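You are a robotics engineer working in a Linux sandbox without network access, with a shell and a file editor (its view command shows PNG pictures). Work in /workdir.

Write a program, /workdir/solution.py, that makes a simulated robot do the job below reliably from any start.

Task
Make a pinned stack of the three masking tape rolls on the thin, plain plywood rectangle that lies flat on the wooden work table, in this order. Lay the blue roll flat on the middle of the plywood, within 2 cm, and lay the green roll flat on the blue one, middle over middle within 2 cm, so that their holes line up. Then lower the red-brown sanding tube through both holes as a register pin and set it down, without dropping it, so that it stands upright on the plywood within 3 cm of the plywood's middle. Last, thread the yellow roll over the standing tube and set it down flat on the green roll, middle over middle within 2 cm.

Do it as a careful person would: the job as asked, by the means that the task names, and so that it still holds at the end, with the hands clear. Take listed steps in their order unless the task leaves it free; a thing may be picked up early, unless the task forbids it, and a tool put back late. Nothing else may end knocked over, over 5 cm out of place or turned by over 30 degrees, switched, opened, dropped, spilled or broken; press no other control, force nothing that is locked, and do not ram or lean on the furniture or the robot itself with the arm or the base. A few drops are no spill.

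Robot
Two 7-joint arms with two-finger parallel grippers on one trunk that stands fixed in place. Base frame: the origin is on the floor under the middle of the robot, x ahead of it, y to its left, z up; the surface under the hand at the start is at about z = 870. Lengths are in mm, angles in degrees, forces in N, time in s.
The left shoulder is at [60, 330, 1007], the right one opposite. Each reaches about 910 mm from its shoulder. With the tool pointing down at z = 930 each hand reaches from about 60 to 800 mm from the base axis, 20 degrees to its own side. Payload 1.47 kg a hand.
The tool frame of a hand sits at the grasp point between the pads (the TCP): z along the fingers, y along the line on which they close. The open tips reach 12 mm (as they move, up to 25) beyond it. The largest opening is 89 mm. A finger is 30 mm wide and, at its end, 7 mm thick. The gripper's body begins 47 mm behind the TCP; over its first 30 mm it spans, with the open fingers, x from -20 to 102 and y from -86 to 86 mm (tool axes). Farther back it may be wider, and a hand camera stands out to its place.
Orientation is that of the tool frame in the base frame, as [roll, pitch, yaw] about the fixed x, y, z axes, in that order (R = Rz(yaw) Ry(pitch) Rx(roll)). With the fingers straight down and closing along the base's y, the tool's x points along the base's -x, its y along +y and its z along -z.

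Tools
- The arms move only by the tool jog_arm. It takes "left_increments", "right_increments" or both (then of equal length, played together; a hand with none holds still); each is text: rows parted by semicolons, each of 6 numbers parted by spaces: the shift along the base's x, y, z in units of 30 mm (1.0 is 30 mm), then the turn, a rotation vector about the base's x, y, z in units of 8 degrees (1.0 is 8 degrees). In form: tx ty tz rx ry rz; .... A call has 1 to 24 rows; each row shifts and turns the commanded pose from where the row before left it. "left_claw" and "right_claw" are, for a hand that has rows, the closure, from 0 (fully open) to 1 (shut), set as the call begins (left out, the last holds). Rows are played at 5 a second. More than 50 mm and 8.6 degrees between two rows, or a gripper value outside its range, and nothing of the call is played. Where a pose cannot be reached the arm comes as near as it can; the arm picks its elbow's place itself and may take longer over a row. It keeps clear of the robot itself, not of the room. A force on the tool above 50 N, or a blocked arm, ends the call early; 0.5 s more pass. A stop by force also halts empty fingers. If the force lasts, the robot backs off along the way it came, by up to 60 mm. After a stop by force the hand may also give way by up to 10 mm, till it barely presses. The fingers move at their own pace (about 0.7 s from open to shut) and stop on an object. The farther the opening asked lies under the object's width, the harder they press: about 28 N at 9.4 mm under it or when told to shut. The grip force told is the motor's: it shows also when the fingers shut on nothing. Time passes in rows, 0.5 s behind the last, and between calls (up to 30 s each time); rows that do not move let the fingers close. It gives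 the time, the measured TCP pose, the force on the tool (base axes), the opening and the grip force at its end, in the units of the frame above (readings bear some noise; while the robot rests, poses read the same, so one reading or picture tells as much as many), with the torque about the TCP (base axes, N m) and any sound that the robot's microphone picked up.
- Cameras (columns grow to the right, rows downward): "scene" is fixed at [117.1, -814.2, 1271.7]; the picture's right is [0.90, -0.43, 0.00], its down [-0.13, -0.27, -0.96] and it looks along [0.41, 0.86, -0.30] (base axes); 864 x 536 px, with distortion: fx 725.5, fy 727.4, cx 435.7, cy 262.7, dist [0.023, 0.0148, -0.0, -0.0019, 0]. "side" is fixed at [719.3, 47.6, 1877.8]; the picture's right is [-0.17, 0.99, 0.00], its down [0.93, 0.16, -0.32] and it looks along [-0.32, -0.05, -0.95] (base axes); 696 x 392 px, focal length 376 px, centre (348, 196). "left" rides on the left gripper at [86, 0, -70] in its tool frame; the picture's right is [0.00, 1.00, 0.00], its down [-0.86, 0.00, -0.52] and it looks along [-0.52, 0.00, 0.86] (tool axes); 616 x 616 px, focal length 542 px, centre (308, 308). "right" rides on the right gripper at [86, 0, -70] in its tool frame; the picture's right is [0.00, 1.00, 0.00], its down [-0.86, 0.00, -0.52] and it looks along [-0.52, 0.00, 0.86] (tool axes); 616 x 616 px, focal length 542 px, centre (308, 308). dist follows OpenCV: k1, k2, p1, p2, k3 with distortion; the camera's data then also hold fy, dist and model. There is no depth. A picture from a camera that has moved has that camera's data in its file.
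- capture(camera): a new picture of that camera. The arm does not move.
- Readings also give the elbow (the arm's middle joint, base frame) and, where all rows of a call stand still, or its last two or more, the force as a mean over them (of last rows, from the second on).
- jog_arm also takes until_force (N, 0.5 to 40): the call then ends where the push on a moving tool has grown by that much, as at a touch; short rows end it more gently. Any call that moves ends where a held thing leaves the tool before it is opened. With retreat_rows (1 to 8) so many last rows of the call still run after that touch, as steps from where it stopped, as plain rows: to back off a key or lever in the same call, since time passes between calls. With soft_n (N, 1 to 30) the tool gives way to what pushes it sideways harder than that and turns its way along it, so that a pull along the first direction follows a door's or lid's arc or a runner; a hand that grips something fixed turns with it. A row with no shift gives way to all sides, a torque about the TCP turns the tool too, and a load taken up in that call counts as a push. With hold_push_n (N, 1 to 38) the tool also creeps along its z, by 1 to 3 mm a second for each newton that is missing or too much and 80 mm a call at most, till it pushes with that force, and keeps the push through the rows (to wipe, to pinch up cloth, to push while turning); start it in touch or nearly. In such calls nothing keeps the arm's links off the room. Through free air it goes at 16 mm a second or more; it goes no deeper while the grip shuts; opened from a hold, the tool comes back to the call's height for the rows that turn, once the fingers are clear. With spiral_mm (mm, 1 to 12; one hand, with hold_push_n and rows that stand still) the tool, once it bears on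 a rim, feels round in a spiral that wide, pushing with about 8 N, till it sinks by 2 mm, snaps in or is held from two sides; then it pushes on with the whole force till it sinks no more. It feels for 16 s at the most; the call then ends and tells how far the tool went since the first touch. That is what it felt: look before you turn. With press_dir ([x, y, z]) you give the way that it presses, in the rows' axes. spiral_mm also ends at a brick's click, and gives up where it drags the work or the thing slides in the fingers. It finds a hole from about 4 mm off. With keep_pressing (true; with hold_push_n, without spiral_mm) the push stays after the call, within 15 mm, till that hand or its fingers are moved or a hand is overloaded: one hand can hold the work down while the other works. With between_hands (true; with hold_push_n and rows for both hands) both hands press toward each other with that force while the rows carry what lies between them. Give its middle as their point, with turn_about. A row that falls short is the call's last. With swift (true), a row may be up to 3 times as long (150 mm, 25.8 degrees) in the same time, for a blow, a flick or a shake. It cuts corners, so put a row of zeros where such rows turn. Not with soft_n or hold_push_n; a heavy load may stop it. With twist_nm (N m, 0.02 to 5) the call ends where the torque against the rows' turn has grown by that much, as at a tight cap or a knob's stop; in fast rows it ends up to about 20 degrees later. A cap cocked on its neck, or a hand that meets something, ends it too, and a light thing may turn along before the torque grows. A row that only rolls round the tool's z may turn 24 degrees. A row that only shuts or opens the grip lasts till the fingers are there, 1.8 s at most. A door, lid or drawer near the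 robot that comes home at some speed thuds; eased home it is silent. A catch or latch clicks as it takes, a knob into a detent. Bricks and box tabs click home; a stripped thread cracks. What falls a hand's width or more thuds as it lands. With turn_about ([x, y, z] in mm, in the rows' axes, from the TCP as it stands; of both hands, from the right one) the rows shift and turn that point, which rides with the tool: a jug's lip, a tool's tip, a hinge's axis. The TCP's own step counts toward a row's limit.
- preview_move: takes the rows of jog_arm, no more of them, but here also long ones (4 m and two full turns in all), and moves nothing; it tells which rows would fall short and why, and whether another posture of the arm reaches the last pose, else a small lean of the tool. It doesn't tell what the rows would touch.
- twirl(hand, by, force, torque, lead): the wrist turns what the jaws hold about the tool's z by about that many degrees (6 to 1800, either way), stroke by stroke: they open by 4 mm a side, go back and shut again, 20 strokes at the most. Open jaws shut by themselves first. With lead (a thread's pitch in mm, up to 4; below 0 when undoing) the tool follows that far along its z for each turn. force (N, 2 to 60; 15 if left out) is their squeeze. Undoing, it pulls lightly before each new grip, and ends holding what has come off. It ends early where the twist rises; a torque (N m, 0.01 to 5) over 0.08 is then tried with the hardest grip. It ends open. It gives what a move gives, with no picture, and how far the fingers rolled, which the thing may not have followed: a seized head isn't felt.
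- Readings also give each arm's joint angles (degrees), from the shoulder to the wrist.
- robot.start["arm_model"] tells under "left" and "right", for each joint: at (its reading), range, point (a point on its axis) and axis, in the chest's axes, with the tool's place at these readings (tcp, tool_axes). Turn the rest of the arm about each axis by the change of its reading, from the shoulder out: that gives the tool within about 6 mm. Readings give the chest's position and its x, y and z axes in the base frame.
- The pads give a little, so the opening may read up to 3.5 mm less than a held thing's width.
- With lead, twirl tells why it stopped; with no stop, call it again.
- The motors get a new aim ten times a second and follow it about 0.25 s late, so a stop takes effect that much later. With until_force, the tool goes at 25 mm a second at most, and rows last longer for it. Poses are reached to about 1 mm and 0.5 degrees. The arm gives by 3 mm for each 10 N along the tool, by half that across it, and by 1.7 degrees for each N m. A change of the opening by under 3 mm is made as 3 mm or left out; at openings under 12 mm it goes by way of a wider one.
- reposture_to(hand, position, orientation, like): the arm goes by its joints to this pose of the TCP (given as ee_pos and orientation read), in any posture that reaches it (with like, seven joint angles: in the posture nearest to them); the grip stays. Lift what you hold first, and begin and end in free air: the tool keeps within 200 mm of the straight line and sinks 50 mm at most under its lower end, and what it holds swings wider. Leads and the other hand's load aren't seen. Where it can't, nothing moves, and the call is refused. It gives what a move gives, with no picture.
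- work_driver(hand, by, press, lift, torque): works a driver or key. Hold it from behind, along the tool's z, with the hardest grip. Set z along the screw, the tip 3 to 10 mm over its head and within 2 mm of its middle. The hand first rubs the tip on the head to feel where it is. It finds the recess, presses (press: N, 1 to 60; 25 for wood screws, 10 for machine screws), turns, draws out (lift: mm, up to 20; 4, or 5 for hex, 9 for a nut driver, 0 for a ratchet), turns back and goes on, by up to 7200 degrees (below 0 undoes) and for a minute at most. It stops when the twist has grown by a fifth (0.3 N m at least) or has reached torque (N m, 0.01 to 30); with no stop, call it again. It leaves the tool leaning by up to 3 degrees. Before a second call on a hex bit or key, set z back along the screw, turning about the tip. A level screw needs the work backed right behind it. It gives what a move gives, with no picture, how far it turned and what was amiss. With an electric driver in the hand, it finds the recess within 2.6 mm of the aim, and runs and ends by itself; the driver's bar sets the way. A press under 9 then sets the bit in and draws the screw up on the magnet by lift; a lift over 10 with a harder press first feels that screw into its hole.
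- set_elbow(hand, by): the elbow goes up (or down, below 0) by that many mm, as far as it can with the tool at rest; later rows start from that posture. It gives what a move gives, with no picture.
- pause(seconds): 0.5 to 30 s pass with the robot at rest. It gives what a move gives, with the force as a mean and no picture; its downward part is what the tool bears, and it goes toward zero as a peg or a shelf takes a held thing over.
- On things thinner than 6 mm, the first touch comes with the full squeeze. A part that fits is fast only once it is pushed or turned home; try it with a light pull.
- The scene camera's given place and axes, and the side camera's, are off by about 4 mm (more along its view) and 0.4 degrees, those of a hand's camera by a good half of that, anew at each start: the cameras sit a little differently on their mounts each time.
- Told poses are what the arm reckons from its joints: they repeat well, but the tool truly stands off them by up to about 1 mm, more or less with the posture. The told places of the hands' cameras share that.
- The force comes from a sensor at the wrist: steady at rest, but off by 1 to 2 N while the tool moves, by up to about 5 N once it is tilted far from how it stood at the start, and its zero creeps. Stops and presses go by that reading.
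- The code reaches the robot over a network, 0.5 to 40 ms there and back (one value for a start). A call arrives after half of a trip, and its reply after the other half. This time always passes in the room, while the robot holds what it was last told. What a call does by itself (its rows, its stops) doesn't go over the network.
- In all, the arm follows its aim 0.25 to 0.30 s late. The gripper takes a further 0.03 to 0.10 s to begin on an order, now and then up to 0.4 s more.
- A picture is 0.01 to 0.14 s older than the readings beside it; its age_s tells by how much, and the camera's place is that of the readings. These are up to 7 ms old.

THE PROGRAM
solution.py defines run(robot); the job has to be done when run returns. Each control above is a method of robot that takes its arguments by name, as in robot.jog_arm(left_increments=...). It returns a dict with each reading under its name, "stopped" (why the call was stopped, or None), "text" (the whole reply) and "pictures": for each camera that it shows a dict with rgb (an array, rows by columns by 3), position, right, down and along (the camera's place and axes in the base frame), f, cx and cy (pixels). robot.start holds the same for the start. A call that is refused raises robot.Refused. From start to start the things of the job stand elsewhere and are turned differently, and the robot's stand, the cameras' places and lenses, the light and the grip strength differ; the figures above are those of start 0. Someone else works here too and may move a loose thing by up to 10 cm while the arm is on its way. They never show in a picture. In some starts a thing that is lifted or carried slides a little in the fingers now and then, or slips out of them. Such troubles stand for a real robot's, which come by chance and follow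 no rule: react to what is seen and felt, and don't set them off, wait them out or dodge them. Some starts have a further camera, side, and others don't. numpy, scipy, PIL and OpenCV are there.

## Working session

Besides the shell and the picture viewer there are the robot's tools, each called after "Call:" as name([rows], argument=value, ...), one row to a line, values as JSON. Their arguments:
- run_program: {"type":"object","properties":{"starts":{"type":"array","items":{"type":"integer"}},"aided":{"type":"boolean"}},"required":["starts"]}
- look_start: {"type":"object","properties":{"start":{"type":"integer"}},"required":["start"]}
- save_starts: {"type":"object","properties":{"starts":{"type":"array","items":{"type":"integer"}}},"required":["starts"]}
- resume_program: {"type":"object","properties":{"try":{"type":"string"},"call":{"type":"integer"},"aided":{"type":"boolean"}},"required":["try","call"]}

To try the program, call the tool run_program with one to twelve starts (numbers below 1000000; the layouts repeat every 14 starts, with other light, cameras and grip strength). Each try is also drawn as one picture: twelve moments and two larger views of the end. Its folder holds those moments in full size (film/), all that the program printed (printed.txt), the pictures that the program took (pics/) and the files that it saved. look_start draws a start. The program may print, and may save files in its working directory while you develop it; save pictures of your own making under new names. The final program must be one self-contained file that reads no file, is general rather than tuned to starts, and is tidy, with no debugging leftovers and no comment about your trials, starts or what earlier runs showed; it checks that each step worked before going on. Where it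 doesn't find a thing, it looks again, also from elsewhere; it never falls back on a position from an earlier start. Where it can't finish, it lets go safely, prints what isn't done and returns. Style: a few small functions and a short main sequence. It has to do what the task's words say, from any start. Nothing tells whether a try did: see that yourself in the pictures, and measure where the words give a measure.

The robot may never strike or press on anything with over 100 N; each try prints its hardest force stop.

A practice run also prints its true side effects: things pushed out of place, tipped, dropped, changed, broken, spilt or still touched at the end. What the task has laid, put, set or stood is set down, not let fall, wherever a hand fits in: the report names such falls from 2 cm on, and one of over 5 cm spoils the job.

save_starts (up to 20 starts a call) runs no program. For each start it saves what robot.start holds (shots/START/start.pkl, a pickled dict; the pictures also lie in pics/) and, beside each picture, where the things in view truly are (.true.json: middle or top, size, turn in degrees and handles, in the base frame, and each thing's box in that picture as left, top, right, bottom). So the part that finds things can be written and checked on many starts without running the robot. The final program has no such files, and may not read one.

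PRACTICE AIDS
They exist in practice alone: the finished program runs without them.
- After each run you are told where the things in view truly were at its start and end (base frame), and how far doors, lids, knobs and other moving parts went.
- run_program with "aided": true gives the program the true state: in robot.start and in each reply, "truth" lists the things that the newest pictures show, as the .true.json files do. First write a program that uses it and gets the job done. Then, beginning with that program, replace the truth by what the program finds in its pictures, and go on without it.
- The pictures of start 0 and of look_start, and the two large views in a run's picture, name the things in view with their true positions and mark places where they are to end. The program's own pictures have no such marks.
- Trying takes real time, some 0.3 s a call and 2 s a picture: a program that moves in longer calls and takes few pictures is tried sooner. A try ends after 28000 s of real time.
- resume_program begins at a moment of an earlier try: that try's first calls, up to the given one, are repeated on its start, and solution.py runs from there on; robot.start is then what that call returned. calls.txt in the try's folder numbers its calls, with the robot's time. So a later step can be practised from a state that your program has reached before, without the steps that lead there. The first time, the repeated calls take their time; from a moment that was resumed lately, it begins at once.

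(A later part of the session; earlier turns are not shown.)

View /workdir/dev/m_scene.png

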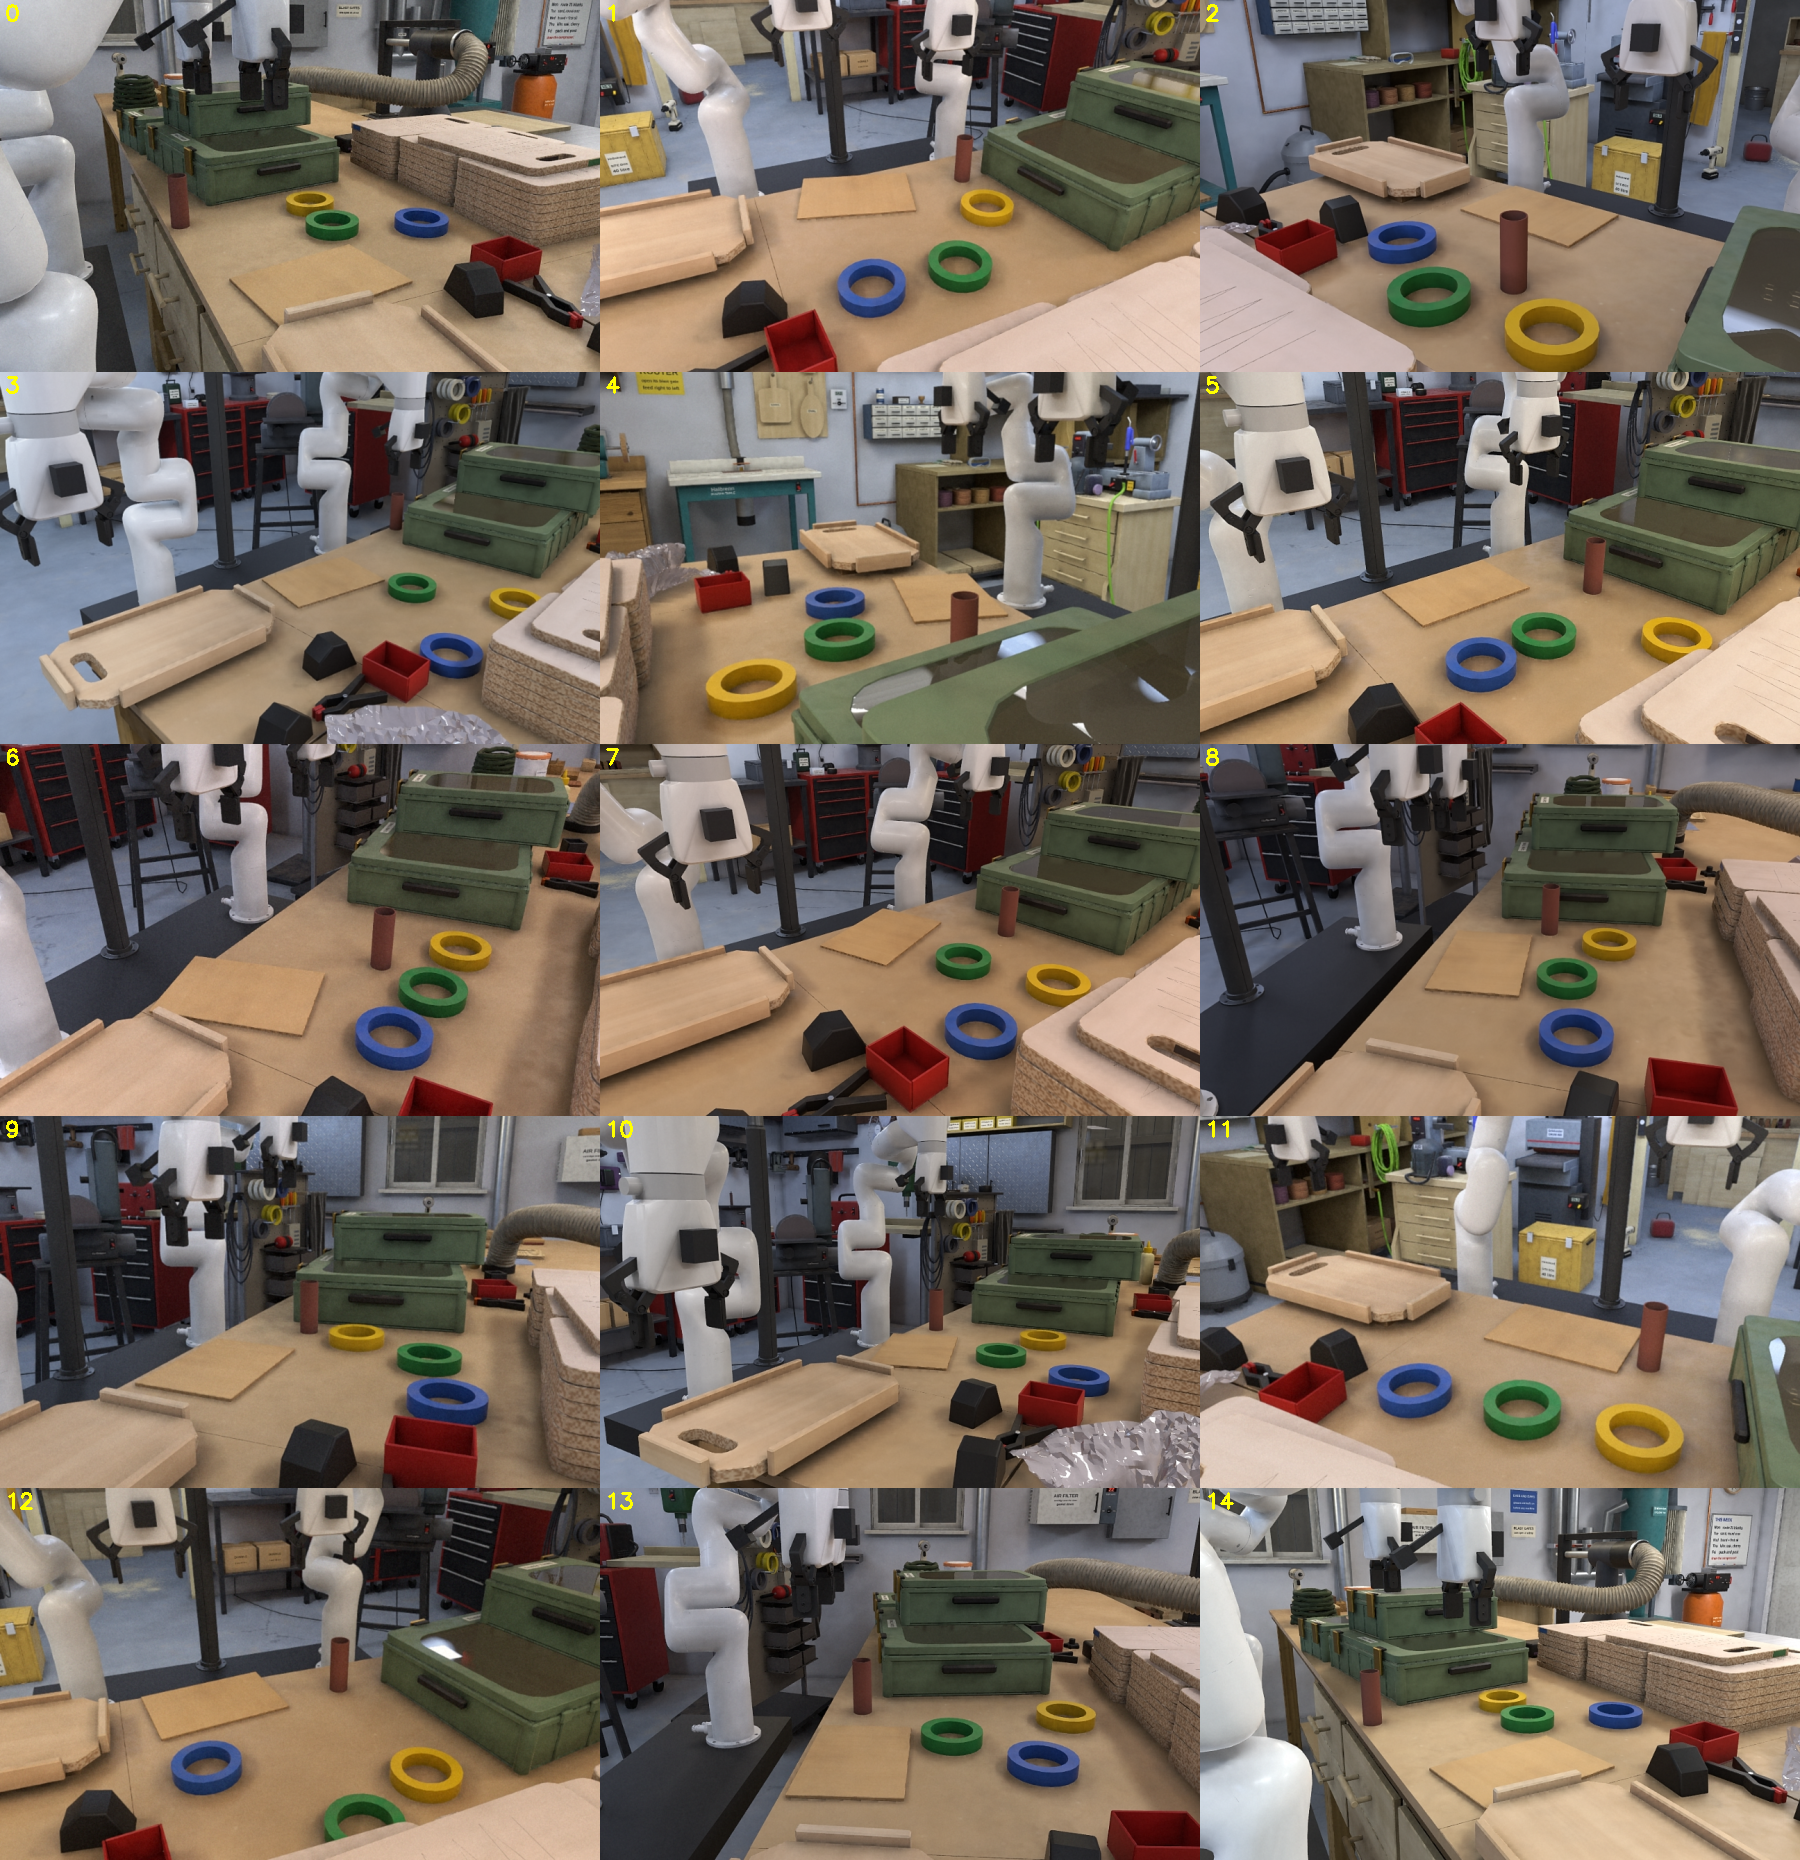

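View /workdir/dev/m_right.png

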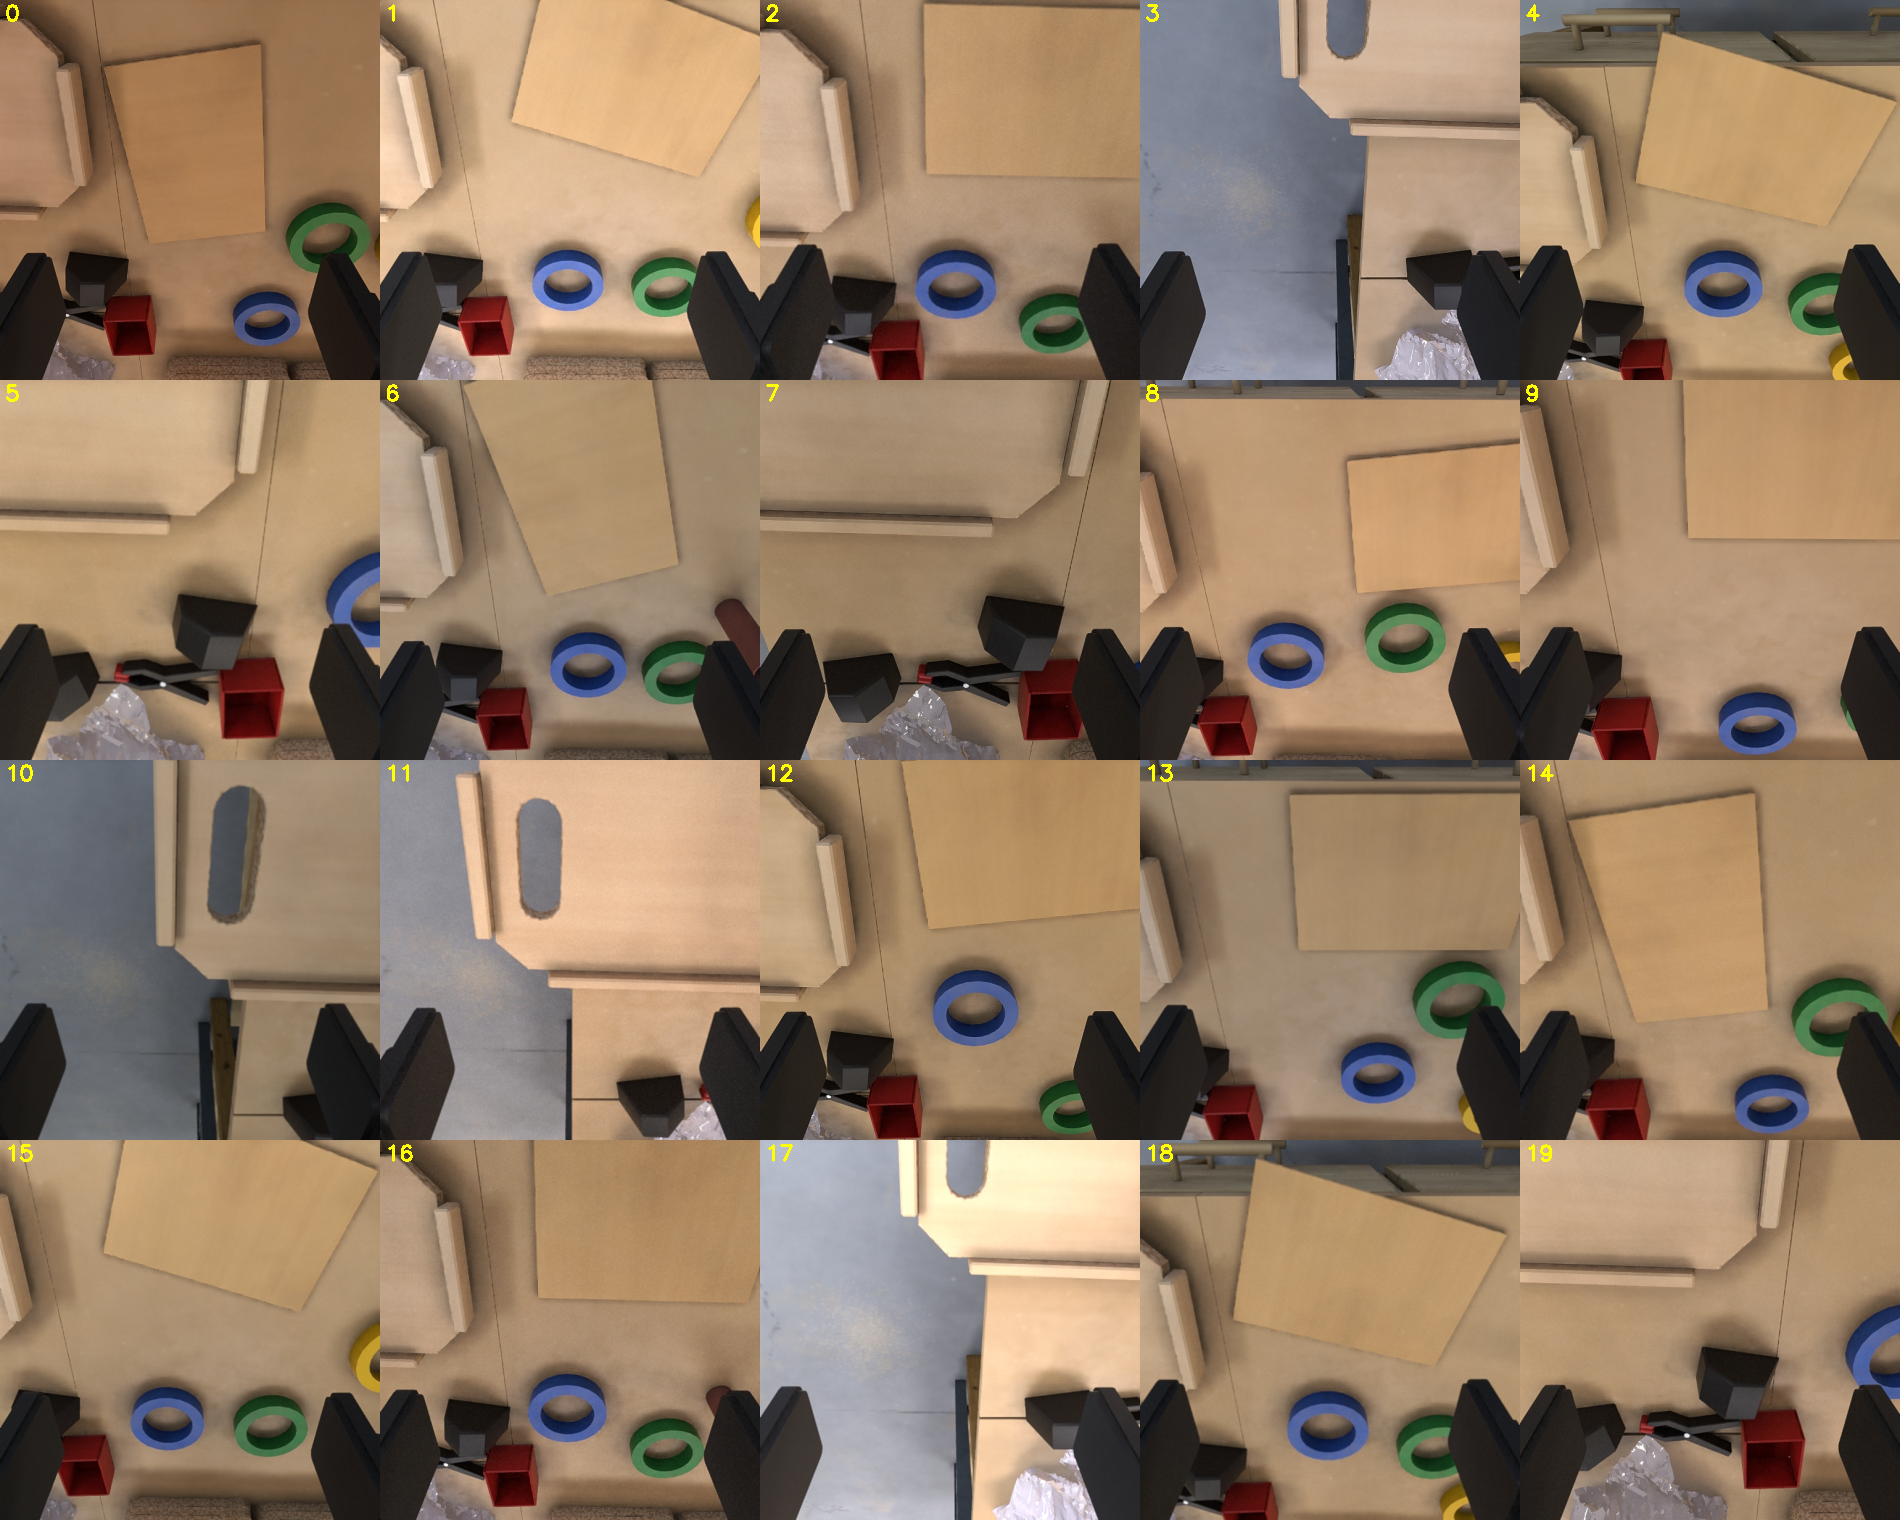

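View /workdir/dev/m_left.png

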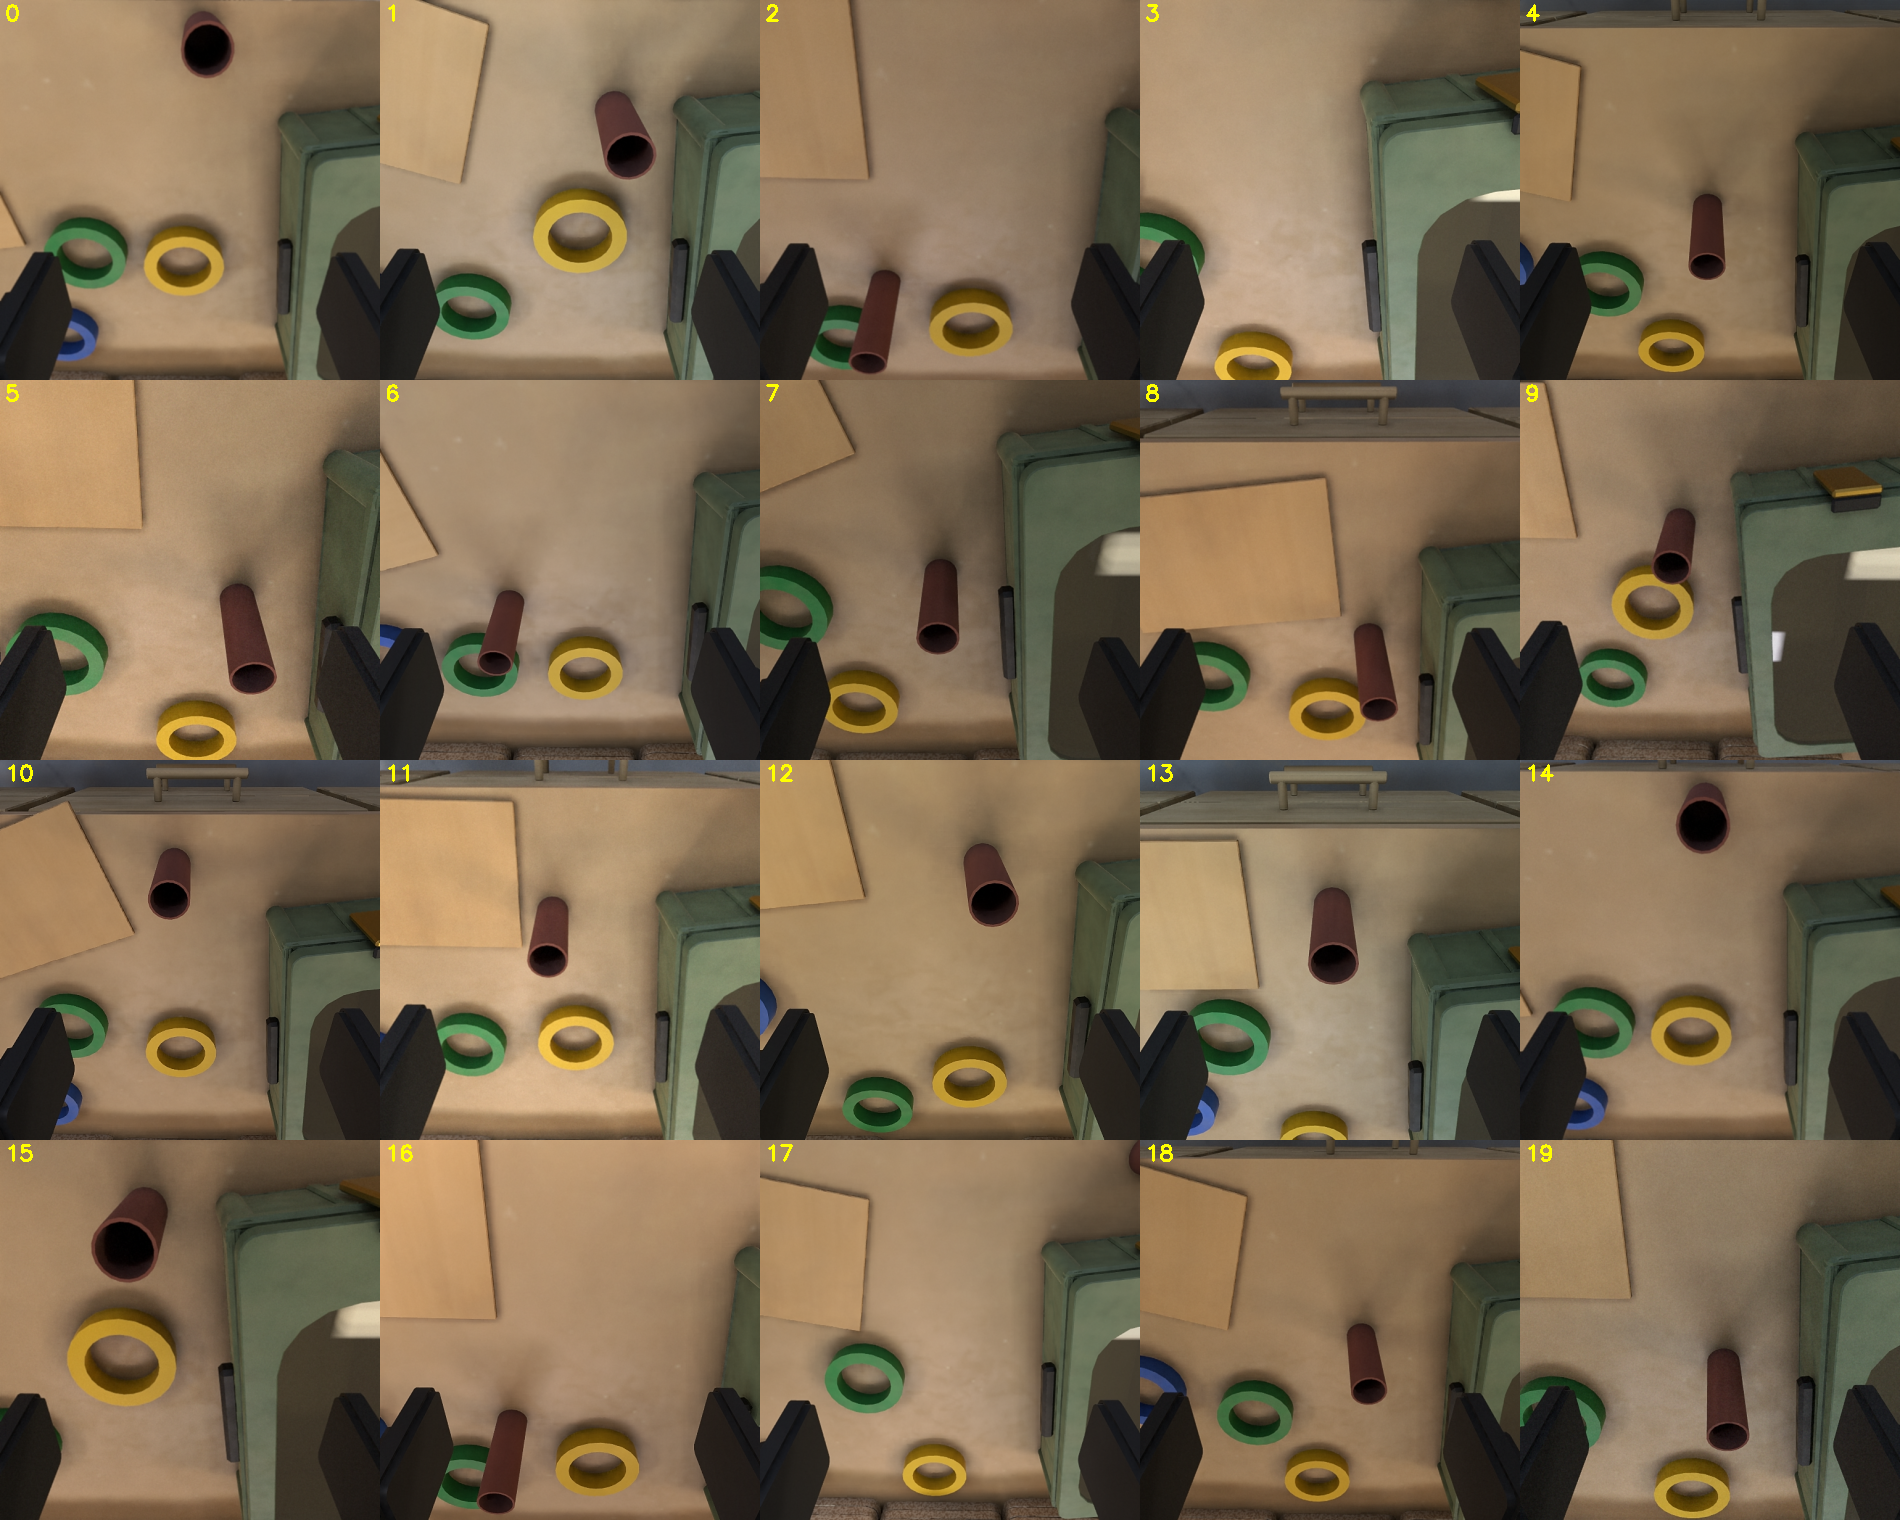

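```bash
cd /workdir; cat > dev/base.py <<'E'
import numpy as np, cv2, pickle
from scipy.spatial.transform import Rotation as Rot
def frame(heading,tilt):
    return Rot.from_euler('ZYX',[heading,-tilt,180],degrees=True)
class Arm:
    def __init__(s,robot,name):
        s.robot,s.name=robot,name; s.r=robot.start
        x=Rot.from_euler('xyz',s.r[name+'_orientation'],degrees=True).as_matrix()
        s.heading=np.degrees(np.arctan2(x[0,1],-x[1,1])); s.tilt=np.degrees(np.arctan2(x[2,0],-x[2,2]))
        if abs(s.heading)>170: s.heading=-180. if name=='left' else 180.
    @property
    def pos(s): return np.array(s.r[s.name+'_ee_pos'])
    @property
    def rot(s): return Rot.from_euler('xyz',s.r[s.name+'_orientation'],degrees=True)
    def rows(s,pos,heading,tilt,step=40,turn=7.5):
        n=int(max(1,np.ceil(np.linalg.norm(pos-s.pos)/step),np.ceil(np.hypot(heading-s.heading,tilt-s.tilt)/turn)))
        R=s.rot; out=[]
        for k in range(1,n+1):
            R2=frame(s.heading+(heading-s.heading)*k/n,s.tilt+(tilt-s.tilt)*k/n)
            out.append(np.r_[(pos-s.pos)/n/30,(R2*R.inv()).as_rotvec(degrees=True)/8]); R=R2
        return out
    def jog(s,rows,width=None,**kw):
        kw[s.name+'_increments']=';'.join(' '.join('%.4f'%v for v in r) for r in rows)
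        if width is not None: kw[s.name+'_claw']=float(np.clip(1-width/89,0,1))
        s.r=s.robot.jog_arm(**kw); return s.r
    def move(s,pos,heading=None,tilt=None,width=None,step=40,**kw):
        pos=np.array(pos,float); heading=s.heading if heading is None else heading; tilt=s.tilt if tilt is None else tilt
        rows=s.rows(pos,heading,tilt,step)
        for i in range(0,len(rows),24):
            s.jog(rows[i:i+24],width,**kw)
            if s.r['stopped']: break
        s.heading,s.tilt=heading,tilt
        print(s.name,'move',pos.round(1),round(heading),round(tilt),'err',(s.pos-pos).round(1),(s.rot*frame(heading,tilt).inv()).as_rotvec(degrees=True).round(1),'F',s.r[s.name+'_wrist_force'],'w',s.r[s.name+'_gripper_width'],s.r[s.name+'_grip_force'],'J',s.r[s.name+'_joint angles'],'elb',s.r[s.name+'_elbow'],'t',s.r['clock'],s.r['stopped'])
        return s.r
    def grip(s,width):
        s.jog([np.zeros(6)],width)
        print(s.name,'grip',width,'->',s.r[s.name+'_gripper_width'],s.r[s.name+'_grip_force'],'F',s.r[s.name+'_wrist_force'],s.r[s.name+'_wrist_torque'],'t',s.r['clock'])
E
cat dev/base.py > solution.py; cat >> solution.py <<'E'
def run(robot):
    L,R=Arm(robot,'left'),Arm(robot,'right')
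    r=L.move([400,250,1150],-180,0); print(r['text']); print(list(r), list(r['pictures']))
    R.move([400,-250,1150],180,0)
    L.move([400,250,1150],0,31)
    R.move([400,-250,1150],0,31)
    r=robot.capture(camera='left'); print(r['text'], list(r))
    robot.capture(camera='right')
    r=robot.preview_move(left_increments='10 -5 -8 0 0 0; 3 0 0 0 0 0;3 0 0 0 0 0;3 0 0 0 0 0'); print(r)
    r=robot.preview_move(left_increments='3 -5 -3 0 0 0'); print(r)
    r=robot.preview_move(left_increments='0 0 0 0 0 25'); print(r)
    # photograph the left gripper with the right camera
    L.move([450,100,1130],-90,0)
    R.move([450,-200,1080],90,0)
    saved=[]
    R.move([450,-330,1120],90,0)
    R.move([450,-330,1120],0,0)
    R.move([450,-200,1120],-90,0)
    R.move([450,-120,1200],-90,-45)
    for h in (90-360+180,0):
        L.move([450,100,1130],h,0)
        for w in (89,40,20):
            L.grip(w)
            r=robot.capture(camera='right'); saved.append(r)
        saved.append(robot.capture(camera='left'))
    saved.append(robot.capture(camera='scene'))
    pickle.dump(saved,open('saved.pkl','wb'))
E
```

```text
(no output)
```

Call:
run_program(starts=[2], aided=true)

```text
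start 2: the program ran to its end; ended at 45 s after 34 calls; force stops 0; side effects: none; picture: runs/002_start2/film.png
truly, at the start (base frame, mm): masking tape roll middle [618.0, -168.0, 882.0], turned -75.0 degrees; plywood template middle [364.0, -76.0, 873.0], turned -91.0 degrees; masking tape roll middle [702.0, -15.0, 882.0], turned 93.0 degrees; sanding sleeve middle [602.0, 49.0, 925.0], turned -128.0 degrees; masking tape roll middle [670.0, 158.0, 882.0], turned 13.0 degrees; wide parts organizer second latch middle [363.0, 373.0, 963.0], turned to 0.0 degrees (shut 0.0, open 55.0); routing jig middle [395.0, -480.0, 895.0], turned 88.0 degrees; hold-down block middle [640.0, -300.0, 900.0], turned -100.0 degrees; upper parts organizer second latch middle [395.0, 545.0, 1078.0], turned to 0.0 degrees (shut 0.0, open 55.0)
truly, at the end (base frame, mm): masking tape roll middle [618.0, -168.0, 882.0], turned -75.0 degrees; plywood template middle [364.0, -76.0, 873.0], turned -91.0 degrees; masking tape roll middle [702.0, -15.0, 882.0], turned 93.0 degrees; sanding sleeve middle [602.0, 49.0, 925.0], turned -128.0 degrees; masking tape roll middle [670.0, 158.0, 882.0], turned 13.0 degrees; wide parts organizer second latch middle [363.0, 373.0, 963.0], turned to 0.0 degrees (shut 0.0, open 55.0); hold-down block middle [640.0, -300.0, 900.0], turned -100.0 degrees
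truly, parts that move: wide parts organizer second latch turns from 0 (shut) to 55 (open) degrees: 0 at the start, 0 to 0 on the way, 0 at the end; upper parts organizer second latch turns from 0 (shut) to 55 (open) degrees: 0 at the start, 0 to 0 on the way, 0 at the end; wide parts organizer lid turns from 0 (shut) to 110 (open) degrees: -0 at the start, -0 to -0 on the way, -0 at the end; upper parts organizer lid turns from 0 (shut) to 110 (open) degrees: -0 at the start, -0 to -0 on the way, -0 at the end
rns', 'axis': [-0.14, 0.99, 0.0], 'pivot': [761.0, 671.0, 1082.0], 'now': -0.0, 'shut_open': [0.0, 110.0]}, {'name': 'parts tub', 'centre': [750.0, -255.0, 895.0], 'size': [70.0, 90.0, 50.0], 'yaw': 93.0, 'tilt': 0, 'foot_top_z': [870.0, 920.0]}, {'name': 'spring clamp', 'centre': [730.0, -359.0, 879.0], 'size': [66.0, 122.0, 18.0], 'yaw': 170.0, 'tilt': 0, 'foot_top_z': [870.0, 888.0]}, {'name': 'upper parts organizer', 'centre': [576.0, 637.0, 1033.0], 'size': [256.0, 370.0, 97.0], 'yaw': -82.0, 'tilt': 0, 'foot_top_z': [985.0, 1082.0]}], 'pictures': {}}
left move [ 450.  100. 1130.] -90 0 err [ 0.8  0.  -0.1] [-0.2  0.  -0.3] F [-0.3, 0.1, 0.0] w 88.8 0.0 J [18.9, -3.7, 10.9, 94.3, 0.8, 89.3, -60.5] elb [87.1, 309.9, 1302.9] t 20.2 None
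right move [ 450. -200. 1080.] 90 0 err [-0.3 -0.1  0.6] [-0.1 -0.1 -0.2] F [0.2, -0.3, 0.3] w 88.8 0.2 J [36.7, -13.8, -15.8, 112.2, -3.9, 81.0, -67.9] elb [52.1, -354.2, 1304.0] t 23.4 None
right move [ 450. -330. 1120.] 90 0 err [-0.2  0.8 -0.7] [-0.1 -0.2  0.3] F [-0.2, 0.0, 0.0] w 88.8 0.0 J [30.2, -18.4, -24.3, 108.8, -7.6, 87.9, -83.0] elb [30.0, -371.9, 1300.1] t 25.5 None
right move [ 450. -330. 1120.] 0 0 err [ 0.2 -0.5 -0.1] [ 0.1 -0.2  0. ] F [-0.3, 0.2, 0.0] w 88.8 0.1 J [18.1, -17.0, -14.9, 108.6, -4.3, 87.6, 4.0] elb [29.0, -354.1, 1301.9] t 29.3 None
right move [ 450. -200. 1120.] -90 0 err [-0.4 -0.1  0.3] [-0.2  0.1 -0.2] F [-0.1, -0.1, -0.3] w 88.8 0.0 J [12.5, -12.2, 5.2, 104.6, 1.0, 87.7, 107.7] elb [48.0, -328.2, 1304.0] t 32.3 None
right move [ 450. -120. 1200.] -90 -45 err [ 0.7 -0.5  0.6] [0. 0. 0.] F [-1.6, -0.7, 0.2] w 88.8 0.1 J [16.3, -15.8, -8.4, 107.3, 42.6, 83.0, 94.7] elb [32.9, -345.9, 1303.0] t 34.2 None
left move [ 450.  100. 1130.] -90 0 err [ 0.6  0.2 -0.1] [-0.2 -0.   0.3] F [-0.1, -0.1, -0.1] w 88.8 0.1 J [18.9, -3.8, 10.9, 94.4, 0.9, 89.3, -59.9] elb [87.1, 309.9, 1302.9] t 34.9 None
left grip 89 -> 88.8 0.1 F [-0.2, 0.0, 0.0] [0.0, -0.03, 0.0] t 35.7
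left grip 40 -> 39.6 0.3 F [-0.2, 0.0, 0.0] [0.0, -0.03, 0.0] t 36.9
left grip 20 -> 19.6 0.1 F [-0.2, -0.1, -0.2] [0.01, -0.03, 0.0] t 37.9
left move [ 450.  100. 1130.] 0 0 err [-0.1  0.   0.1] [ 0.2  0.4 -0. ] F [-0.2, -0.3, 0.0] w 19.6 0.0 J [16.4, -3.4, 13.5, 93.8, 0.8, 90.0, 29.9] elb [89.0, 309.0, 1303.0] t 41.0 None
left grip 89 -> 88.4 0.0 F [0.0, -0.3, -0.3] [0.03, 0.0, 0.0] t 42.4
left grip 40 -> 40.0 0.1 F [-0.3, -0.2, -0.3] [0.03, -0.05, 0.0] t 43.6
left grip 20 -> 20.0 0.0 F [-0.4, -0.3, -0.1] [0.03, -0.06, 0.0] t 44.6
```

```bash
cd /workdir; ls -R runs/002_start2 | head -70; cut -c1-900 runs/002_start2/printed.txt; cat runs/002_start2/calls.txt | cut -c1-200 | head -20
```

```text
runs/002_start2:
calls.txt
film
film.png
pics
printed.txt
saved.pkl
solution.py

runs/002_start2/film:
00_0s.png
01_10s.png
02_10s.png
03_16s.png
04_23s.png
05_29s.png
06_29s.png
07_35s.png
08_41s.png
09_45s.png
10_45s.png
11_45s.png

runs/002_start2/pics:
000_left.json
000_left.png
000_right.json
000_right.png
000_scene.json
000_scene.png
000_side.json
000_side.png
009_left.json
009_left.png
010_right.json
010_right.png
025_right.json
025_right.png
027_right.json
027_right.png
029_right.json
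029_right.png
030_left.json
030_left.png
034_right.json
034_right.png
036_right.json
036_right.png
038_right.json
038_right.png
039_left.json
039_left.png
040_scene.json
040_scene.png
left move [ 400.  250. 1150.] -180 0 err [-0.5 -1.5 -0.6] [-0. -0. -0.] F [-0.3, 0.0, -0.1] w 88.8 0.0 J [41.5, -24.5, -20.3, 108.8, -8.3, 94.4, -157.7] elb [14.9, 394.0, 1294.0] t 2.2 None
clock: 2.2
left_ee_pos: [399.5, 248.5, 1149.4]
left_orientation: [180.0, 0.0, 180.0]
left_wrist_force: [-0.3, 0.0, -0.1]
left_wrist_torque: [0.01, -0.04, 0.0]
left_gripper_width: 88.8
left_grip_force: 0.0
left_joint angles: [41.5, -24.5, -20.3, 108.8, -8.3, 94.4, -157.7]
left_elbow: [14.9, 394.0, 1294.0]
right_ee_pos: [350.6, -173.3, 1137.5]
right_orientation: [180.0, 0.0, -179.9]
right_wrist_force: [0.1, 0.1, 0.0]
right_wrist_torque: [-0.01, 0.01, 0.0]
right_gripper_width: 88.8
right_grip_force: 0.0
right_joint angles: [69.0, -31.6, -27.4, 113.8, -14.1, 94.8, -136.1]
right_elbow: [42.1, -445.0, 1281.0]
left joints allow a turn about the tool's z of: [20.0, -360.0]
chest position: [-0.1, -0.0, 1007.1]
chest axes: [[1.0, 0.0, 0.0], [0.0, 1.0, 0.0], [0.0, 0.0, 1.0]]
['stopped', 'text', 'clock', 'left_ee_pos', 'left_orientation', 'left_wrist_force', 'left_wrist_torque', 'left_gripper_width', 'left_grip_force', 'left_joint angles', 'left_elbow', 'right_ee_pos', 'right_orientation', 'right_wrist_force', 'right_wrist_torque', 'right_gripper_width', 'right_grip_force', 'right_joint angles', 'right_elbow', "left joints allow a turn about the tool's z of", 'chest position', 'chest axes', 'truth', 'pictures'] []
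right move [ 400. -250. 1150.] 180 0 err [ 0.6  0.  -0.3] [0.1 0.1 0.1] F [-0.5, 0.0, 0.4] w 88.8 0.1 J [66.6, -30.7, -36.3, 108.1, -17.7, 97.2, -148.1] elb [44.0, -446.2, 1280.9] t 3.4 None
left move [ 400.  250. 1150.] 0 31 err [-0.3  2.7  0.7] [-0.1  0.1  0. ] F [-0.3, 0.0, 0.2] w 88.8 0.1 J [-5.6, -49.9, 14.3, 136.8, 8.6, 61.3, 4.7] elb [-129.0, 298.1, 1235.0] t 10.4 None
right move [ 400. -250. 1150.] 0 31 err [ 0.5 -0.9  0.1] [0.3 0.1 0. ] F [-0.8, -0.2, 0.3] w 88.8 0.1 J [10.5, -47.7, 4.9, 136.9, -4.1, 60.7, 15.9] elb [-118.9, -359.1, 1243.0] t 16.7 None
taken ['stopped', 'text', 'taken', 'truth', 'pictures']
{'stopped': None, 'text': 'left hand would fall short: row 3, 4 (row 3: the arm is stretched; short by 20.0 mm and 0.0 degrees; no clear posture reaches the last pose from here)', 'left hand would fall short': 'row 3, 4 (row 3: the arm is stretched; short by 20.0 mm and 0.0 degrees; no clear posture reaches the last pose from here)', 'truth': [{'name': 'masking tape roll', 'centre': [618.0, -168.0, 882.0], 'size': [110.0, 110.0, 24.0], 'yaw': -75.0, 'tilt': 0, 'foot_top_z': [870.0, 894.0]}, {'name': 'plywood template', 'centre': [364.0, -76.0, 873.0], 'size': [250.0, 170.0, 6.0], 'yaw': -91.0, 'tilt': 0, 'foot_top_z': [870.0, 876.0]}, {'name': 'masking tape roll', 'centre': [702.0, -15.0, 882.0], 'size': [110.0, 110.0, 24.0], 'yaw': 93.0, 'tilt': 0, 'foot_top_z': [870.0, 894.0]}, {'name': 'sanding sleeve', 'centre': [602.0, 49.0, 925.0], 'size': [37.0, 37.0, 110.0], 'yaw': -128.0, 'tilt'
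{'stopped': None, 'text': 'every row is in reach', 'every row is in reach': '', 'truth': [{'name': 'masking tape roll', 'centre': [618.0, -168.0, 882.0], 'size': [110.0, 110.0, 24.0], 'yaw': -75.0, 'tilt': 0, 'foot_top_z': [870.0, 894.0]}, {'name': 'plywood template', 'centre': [364.0, -76.0, 873.0], 'size': [250.0, 170.0, 6.0], 'yaw': -91.0, 'tilt': 0, 'foot_top_z': [870.0, 876.0]}, {'name': 'masking tape roll', 'centre': [702.0, -15.0, 882.0], 'size': [110.0, 110.0, 24.0], 'yaw': 93.0, 'tilt': 0, 'foot_top_z': [870.0, 894.0]}, {'name': 'sanding sleeve', 'centre': [602.0, 49.0, 925.0], 'size': [37.0, 37.0, 110.0], 'yaw': -128.0, 'tilt': 0, 'foot_top_z': [870.0, 980.0]}, {'name': 'masking tape roll', 'centre': [670.0, 158.0, 882.0], 'size': [110.0, 110.0, 24.0], 'yaw': 13.0, 'tilt': 0, 'foot_top_z': [870.0, 894.0]}, {'name': 'wide parts organizer second latch', 'centre': [363.0, 373.0, 9
{'stopped': None, 'text': 'every row is in reach', 'every row is in reach': '', 'truth': [{'name': 'masking tape roll', 'centre': [618.0, -168.0, 882.0], 'size': [110.0, 110.0, 24.0], 'yaw': -75.0, 'tilt': 0, 'foot_top_z': [870.0, 894.0]}, {'name': 'plywood template', 'centre': [364.0, -76.0, 873.0], 'size': [250.0, 170.0, 6.0], 'yaw': -91.0, 'tilt': 0, 'foot_top_z': [870.0, 876.0]}, {'name': 'masking tape roll', 'centre': [702.0, -15.0, 882.0], 'size': [110.0, 110.0, 24.0], 'yaw': 93.0, 'tilt': 0, 'foot_top_z': [870.0, 894.0]}, {'name': 'sanding sleeve', 'centre': [602.0, 49.0, 925.0], 'size': [37.0, 37.0, 110.0], 'yaw': -128.0, 'tilt': 0, 'foot_top_z': [870.0, 980.0]}, {'name': 'masking tape roll', 'centre': [670.0, 158.0, 882.0], 'size': [110.0, 110.0, 24.0], 'yaw': 13.0, 'tilt': 0, 'foot_top_z': [870.0, 894.0]}, {'name': 'wide parts organizer second latch', 'centre': [363.0, 373.0, 9
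left move [ 450.  100. 1130.] -90 0 err [ 0.8  0.  -0.1] [-0.2  0.  -0.3] F [-0.3, 0.1, 0.0] w 88.8 0.0 J [18.9, -3.7, 10.9, 94.3, 0.8, 89.3, -60.5] elb [87.1, 309.9, 1302.9] t 20.2 None
right move [ 450. -200. 1080.] 90 0 err [-0.3 -0.1  0.6] [-0.1 -0.1 -0.2] F [0.2, -0.3, 0.3] w 88.8 0.2 J [36.7, -13.8, -15.8, 112.2, -3.9, 81.0, -67.9] elb [52.1, -354.2, 1304.0] t 23.4 None
right move [ 450. -330. 1120.] 90 0 err [-0.2  0.8 -0.7] [-0.1 -0.2  0.3] F [-0.2, 0.0, 0.0] w 88.8 0.0 J [30.2, -18.4, -24.3, 108.8, -7.6, 87.9, -83.0] elb [30.0, -371.9, 1300.1] t 25.5 None
right move [ 450. -330. 1120.] 0 0 err [ 0.2 -0.5 -0.1] [ 0.1 -0.2  0. ] F [-0.3, 0.2, 0.0] w 88.8 0.1 J [18.1, -17.0, -14.9, 108.6, -4.3, 87.6, 4.0] elb [29.0, -354.1, 1301.9] t 29.3 None
right move [ 450. -200. 1120.] -90 0 err [-0.4 -0.1  0.3] [-0.2  0.1 -0.2] F [-0.1, -0.1, -0.3] w 88.8 0.0 J [12.5, -12.2, 5.2, 104.6, 1.0, 87.7, 107.7] elb [48.0, -328.2, 1304.0] t 32.3 None
right move [ 450. -120. 1200.] -90 -45 err [ 0.7 -0.5  0.6] [0. 0. 0.] F [-1.6, -0.7, 0.2] w 88.8 0.1 J [16.3, -15.8, -8.4, 107.3, 42.6, 83.0, 94.7] elb [32.9, -345.9, 1303.0] t 34.2 None
left move [ 450.  100. 1130.] -90 0 err [ 0.6  0.2 -0.1] [-0.2 -0.   0.3] F [-0.1, -0.1, -0.1] w 88.8 0.1 J [18.9, -3.8, 10.9, 94.4, 0.9, 89.3, -59.9] elb [87.1, 309.9, 1302.9] t 34.9 None
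left grip 89 -> 88.8 0.1 F [-0.2, 0.0, 0.0] [0.0, -0.03, 0.0] t 35.7
left grip 40 -> 39.6 0.3 F [-0.2, 0.0, 0.0] [0.0, -0.03, 0.0] t 36.9
left grip 20 -> 19.6 0.1 F [-0.2, -0.1, -0.2] [0.01, -0.03, 0.0] t 37.9
left move [ 450.  100. 1130.] 0 0 err [-0.1  0.   0.1] [ 0.2  0.4 -0. ] F [-0.2, -0.3, 0.0] w 19.6 0.0 J [16.4, -3.4, 13.5, 93.8, 0.8, 90.0, 29.9] elb [89.0, 309.0, 1303.0] t 41.0 None
left grip 89 -> 88.4 0.0 F [0.0, -0.3, -0.3] [0.03, 0.0, 0.0] t 42.4
left grip 40 -> 40.0 0.1 F [-0.3, -0.2, -0.3] [0.03, -0.05, 0.0] t 43.6
left grip 20 -> 20.0 0.0 F [-0.4, -0.3, -0.1] [0.03, -0.06, 0.0] t 44.6
1 2.2 s jog_arm
2 3.4 s jog_arm
3 9.5 s jog_arm
4 10.4 s jog_arm
5 15.9 s jog_arm
6 16.7 s jog_arm
7 16.8 s capture
8 16.8 s capture
9 16.8 s preview_move
10 16.9 s preview_move
11 16.9 s preview_move
12 20.2 s jog_arm
13 23.4 s jog_arm
14 25.5 s jog_arm
15 29.3 s jog_arm
16 32.3 s jog_arm
17 34.2 s jog_arm
18 34.9 s jog_arm
19 35.7 s jog_arm
20 35.8 s capture
```

View /workdir/runs/002_start2/film.png

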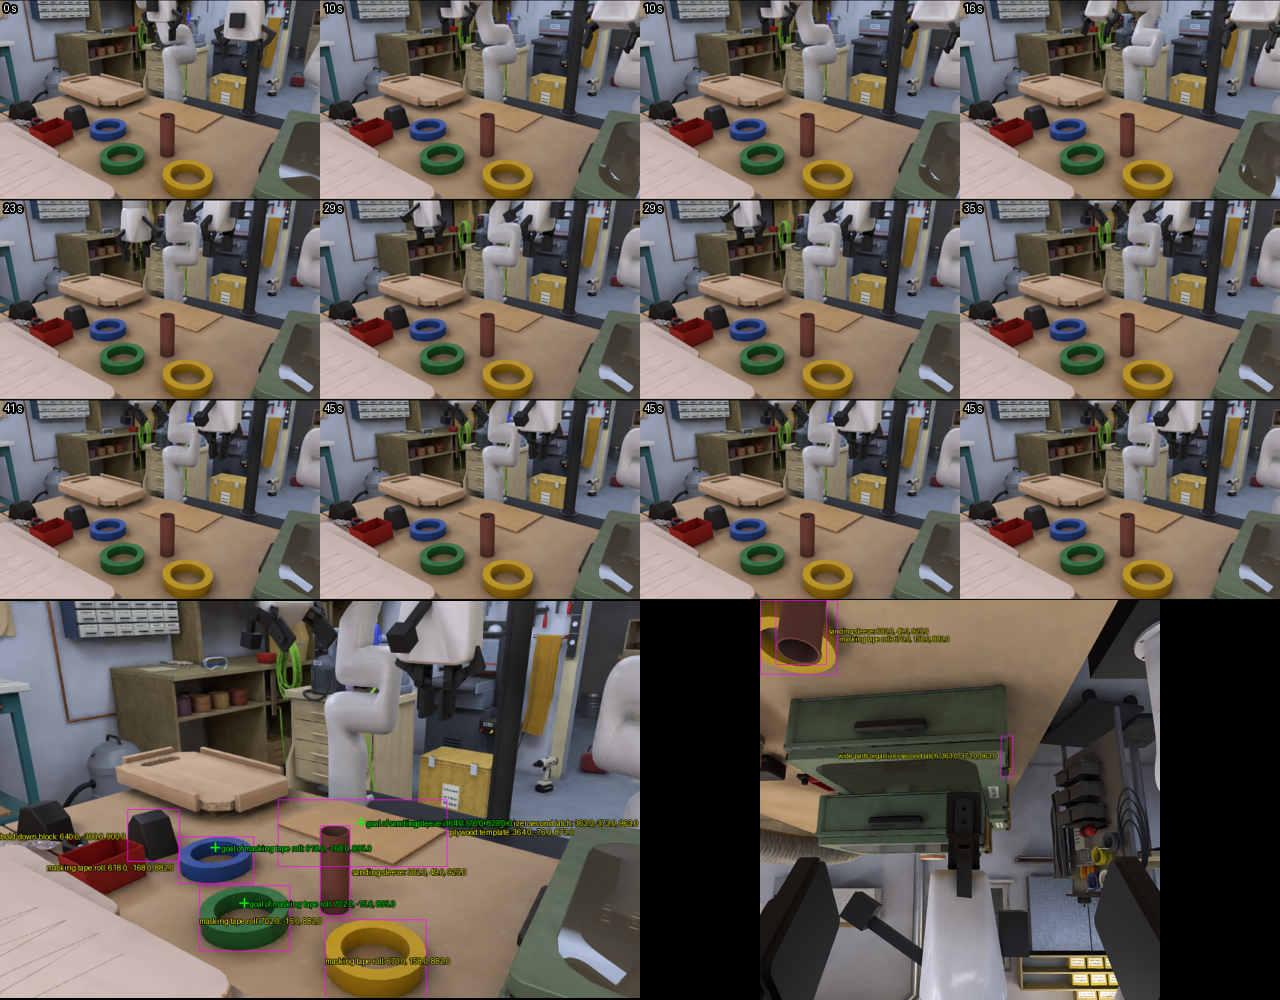

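```bash
cd /workdir; cat > dev/rectg.py <<'E'
import pickle,numpy as np,cv2,sys
sys.path.insert(0,'dev')
from base import frame
S=pickle.load(open('runs/002_start2/saved.pkl','rb'))
def proj(p,P):
    d=P-p['position']; z=d@p['along']
    return np.stack([p['cx']+p['f']*(d@p['right'])/z,p['cy']+p['f']*(d@p['down'])/z],-1)
out=[]
for i,h,ax in ((0,-90,1),(1,-90,1),(2,-90,1),(6,0,0)):
    p=S[i]['pictures']['right']; R=frame(h,0).as_matrix(); T=np.array([450.6,100.2,1129.9])
    a,b=np.meshgrid(np.arange(-110,130,.5),np.arange(-150,40,.5))
    off=(15*R[:,0] if ax==1 else 0)
    P=T+a[...,None]*R[:,ax]+b[...,None]*R[:,2]+off
    uv=proj(p,P).astype(np.float32)
    im=cv2.remap(p['rgb'],uv[...,0],uv[...,1],cv2.INTER_CUBIC)
    im=(255*(im/255.)**.6).astype(np.uint8)
    im=cv2.resize(im,None,fx=2,fy=2)
    for v in range(-100,130,20):
        x=int((v+110)*4); cv2.line(im,(x,0),(x,760),(0,255,255),1); cv2.putText(im,str(v),(x+2,12),0,.4,(255,0,0))
    for v in range(-140,40,20):
        y=int((v+150)*4); cv2.line(im,(0,y),(960,y),(0,255,255),1); cv2.putText(im,str(v),(2,y-2),0,.4,(255,0,0))
    out.append(im)
cv2.imwrite('dev/g.png',np.vstack([np.hstack(out[:2]),np.hstack(out[2:])])[:,:,::-1])
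E
python3 dev/rectg.py; cd runs/002_start2/pics; python3 -c "
import cv2,numpy as np
cv2.imwrite('../../../dev/a.png',np.hstack([cv2.imread(f) for f in ('009_left.png','010_right.png','039_left.png')]))"
```

```text
(no output)
```

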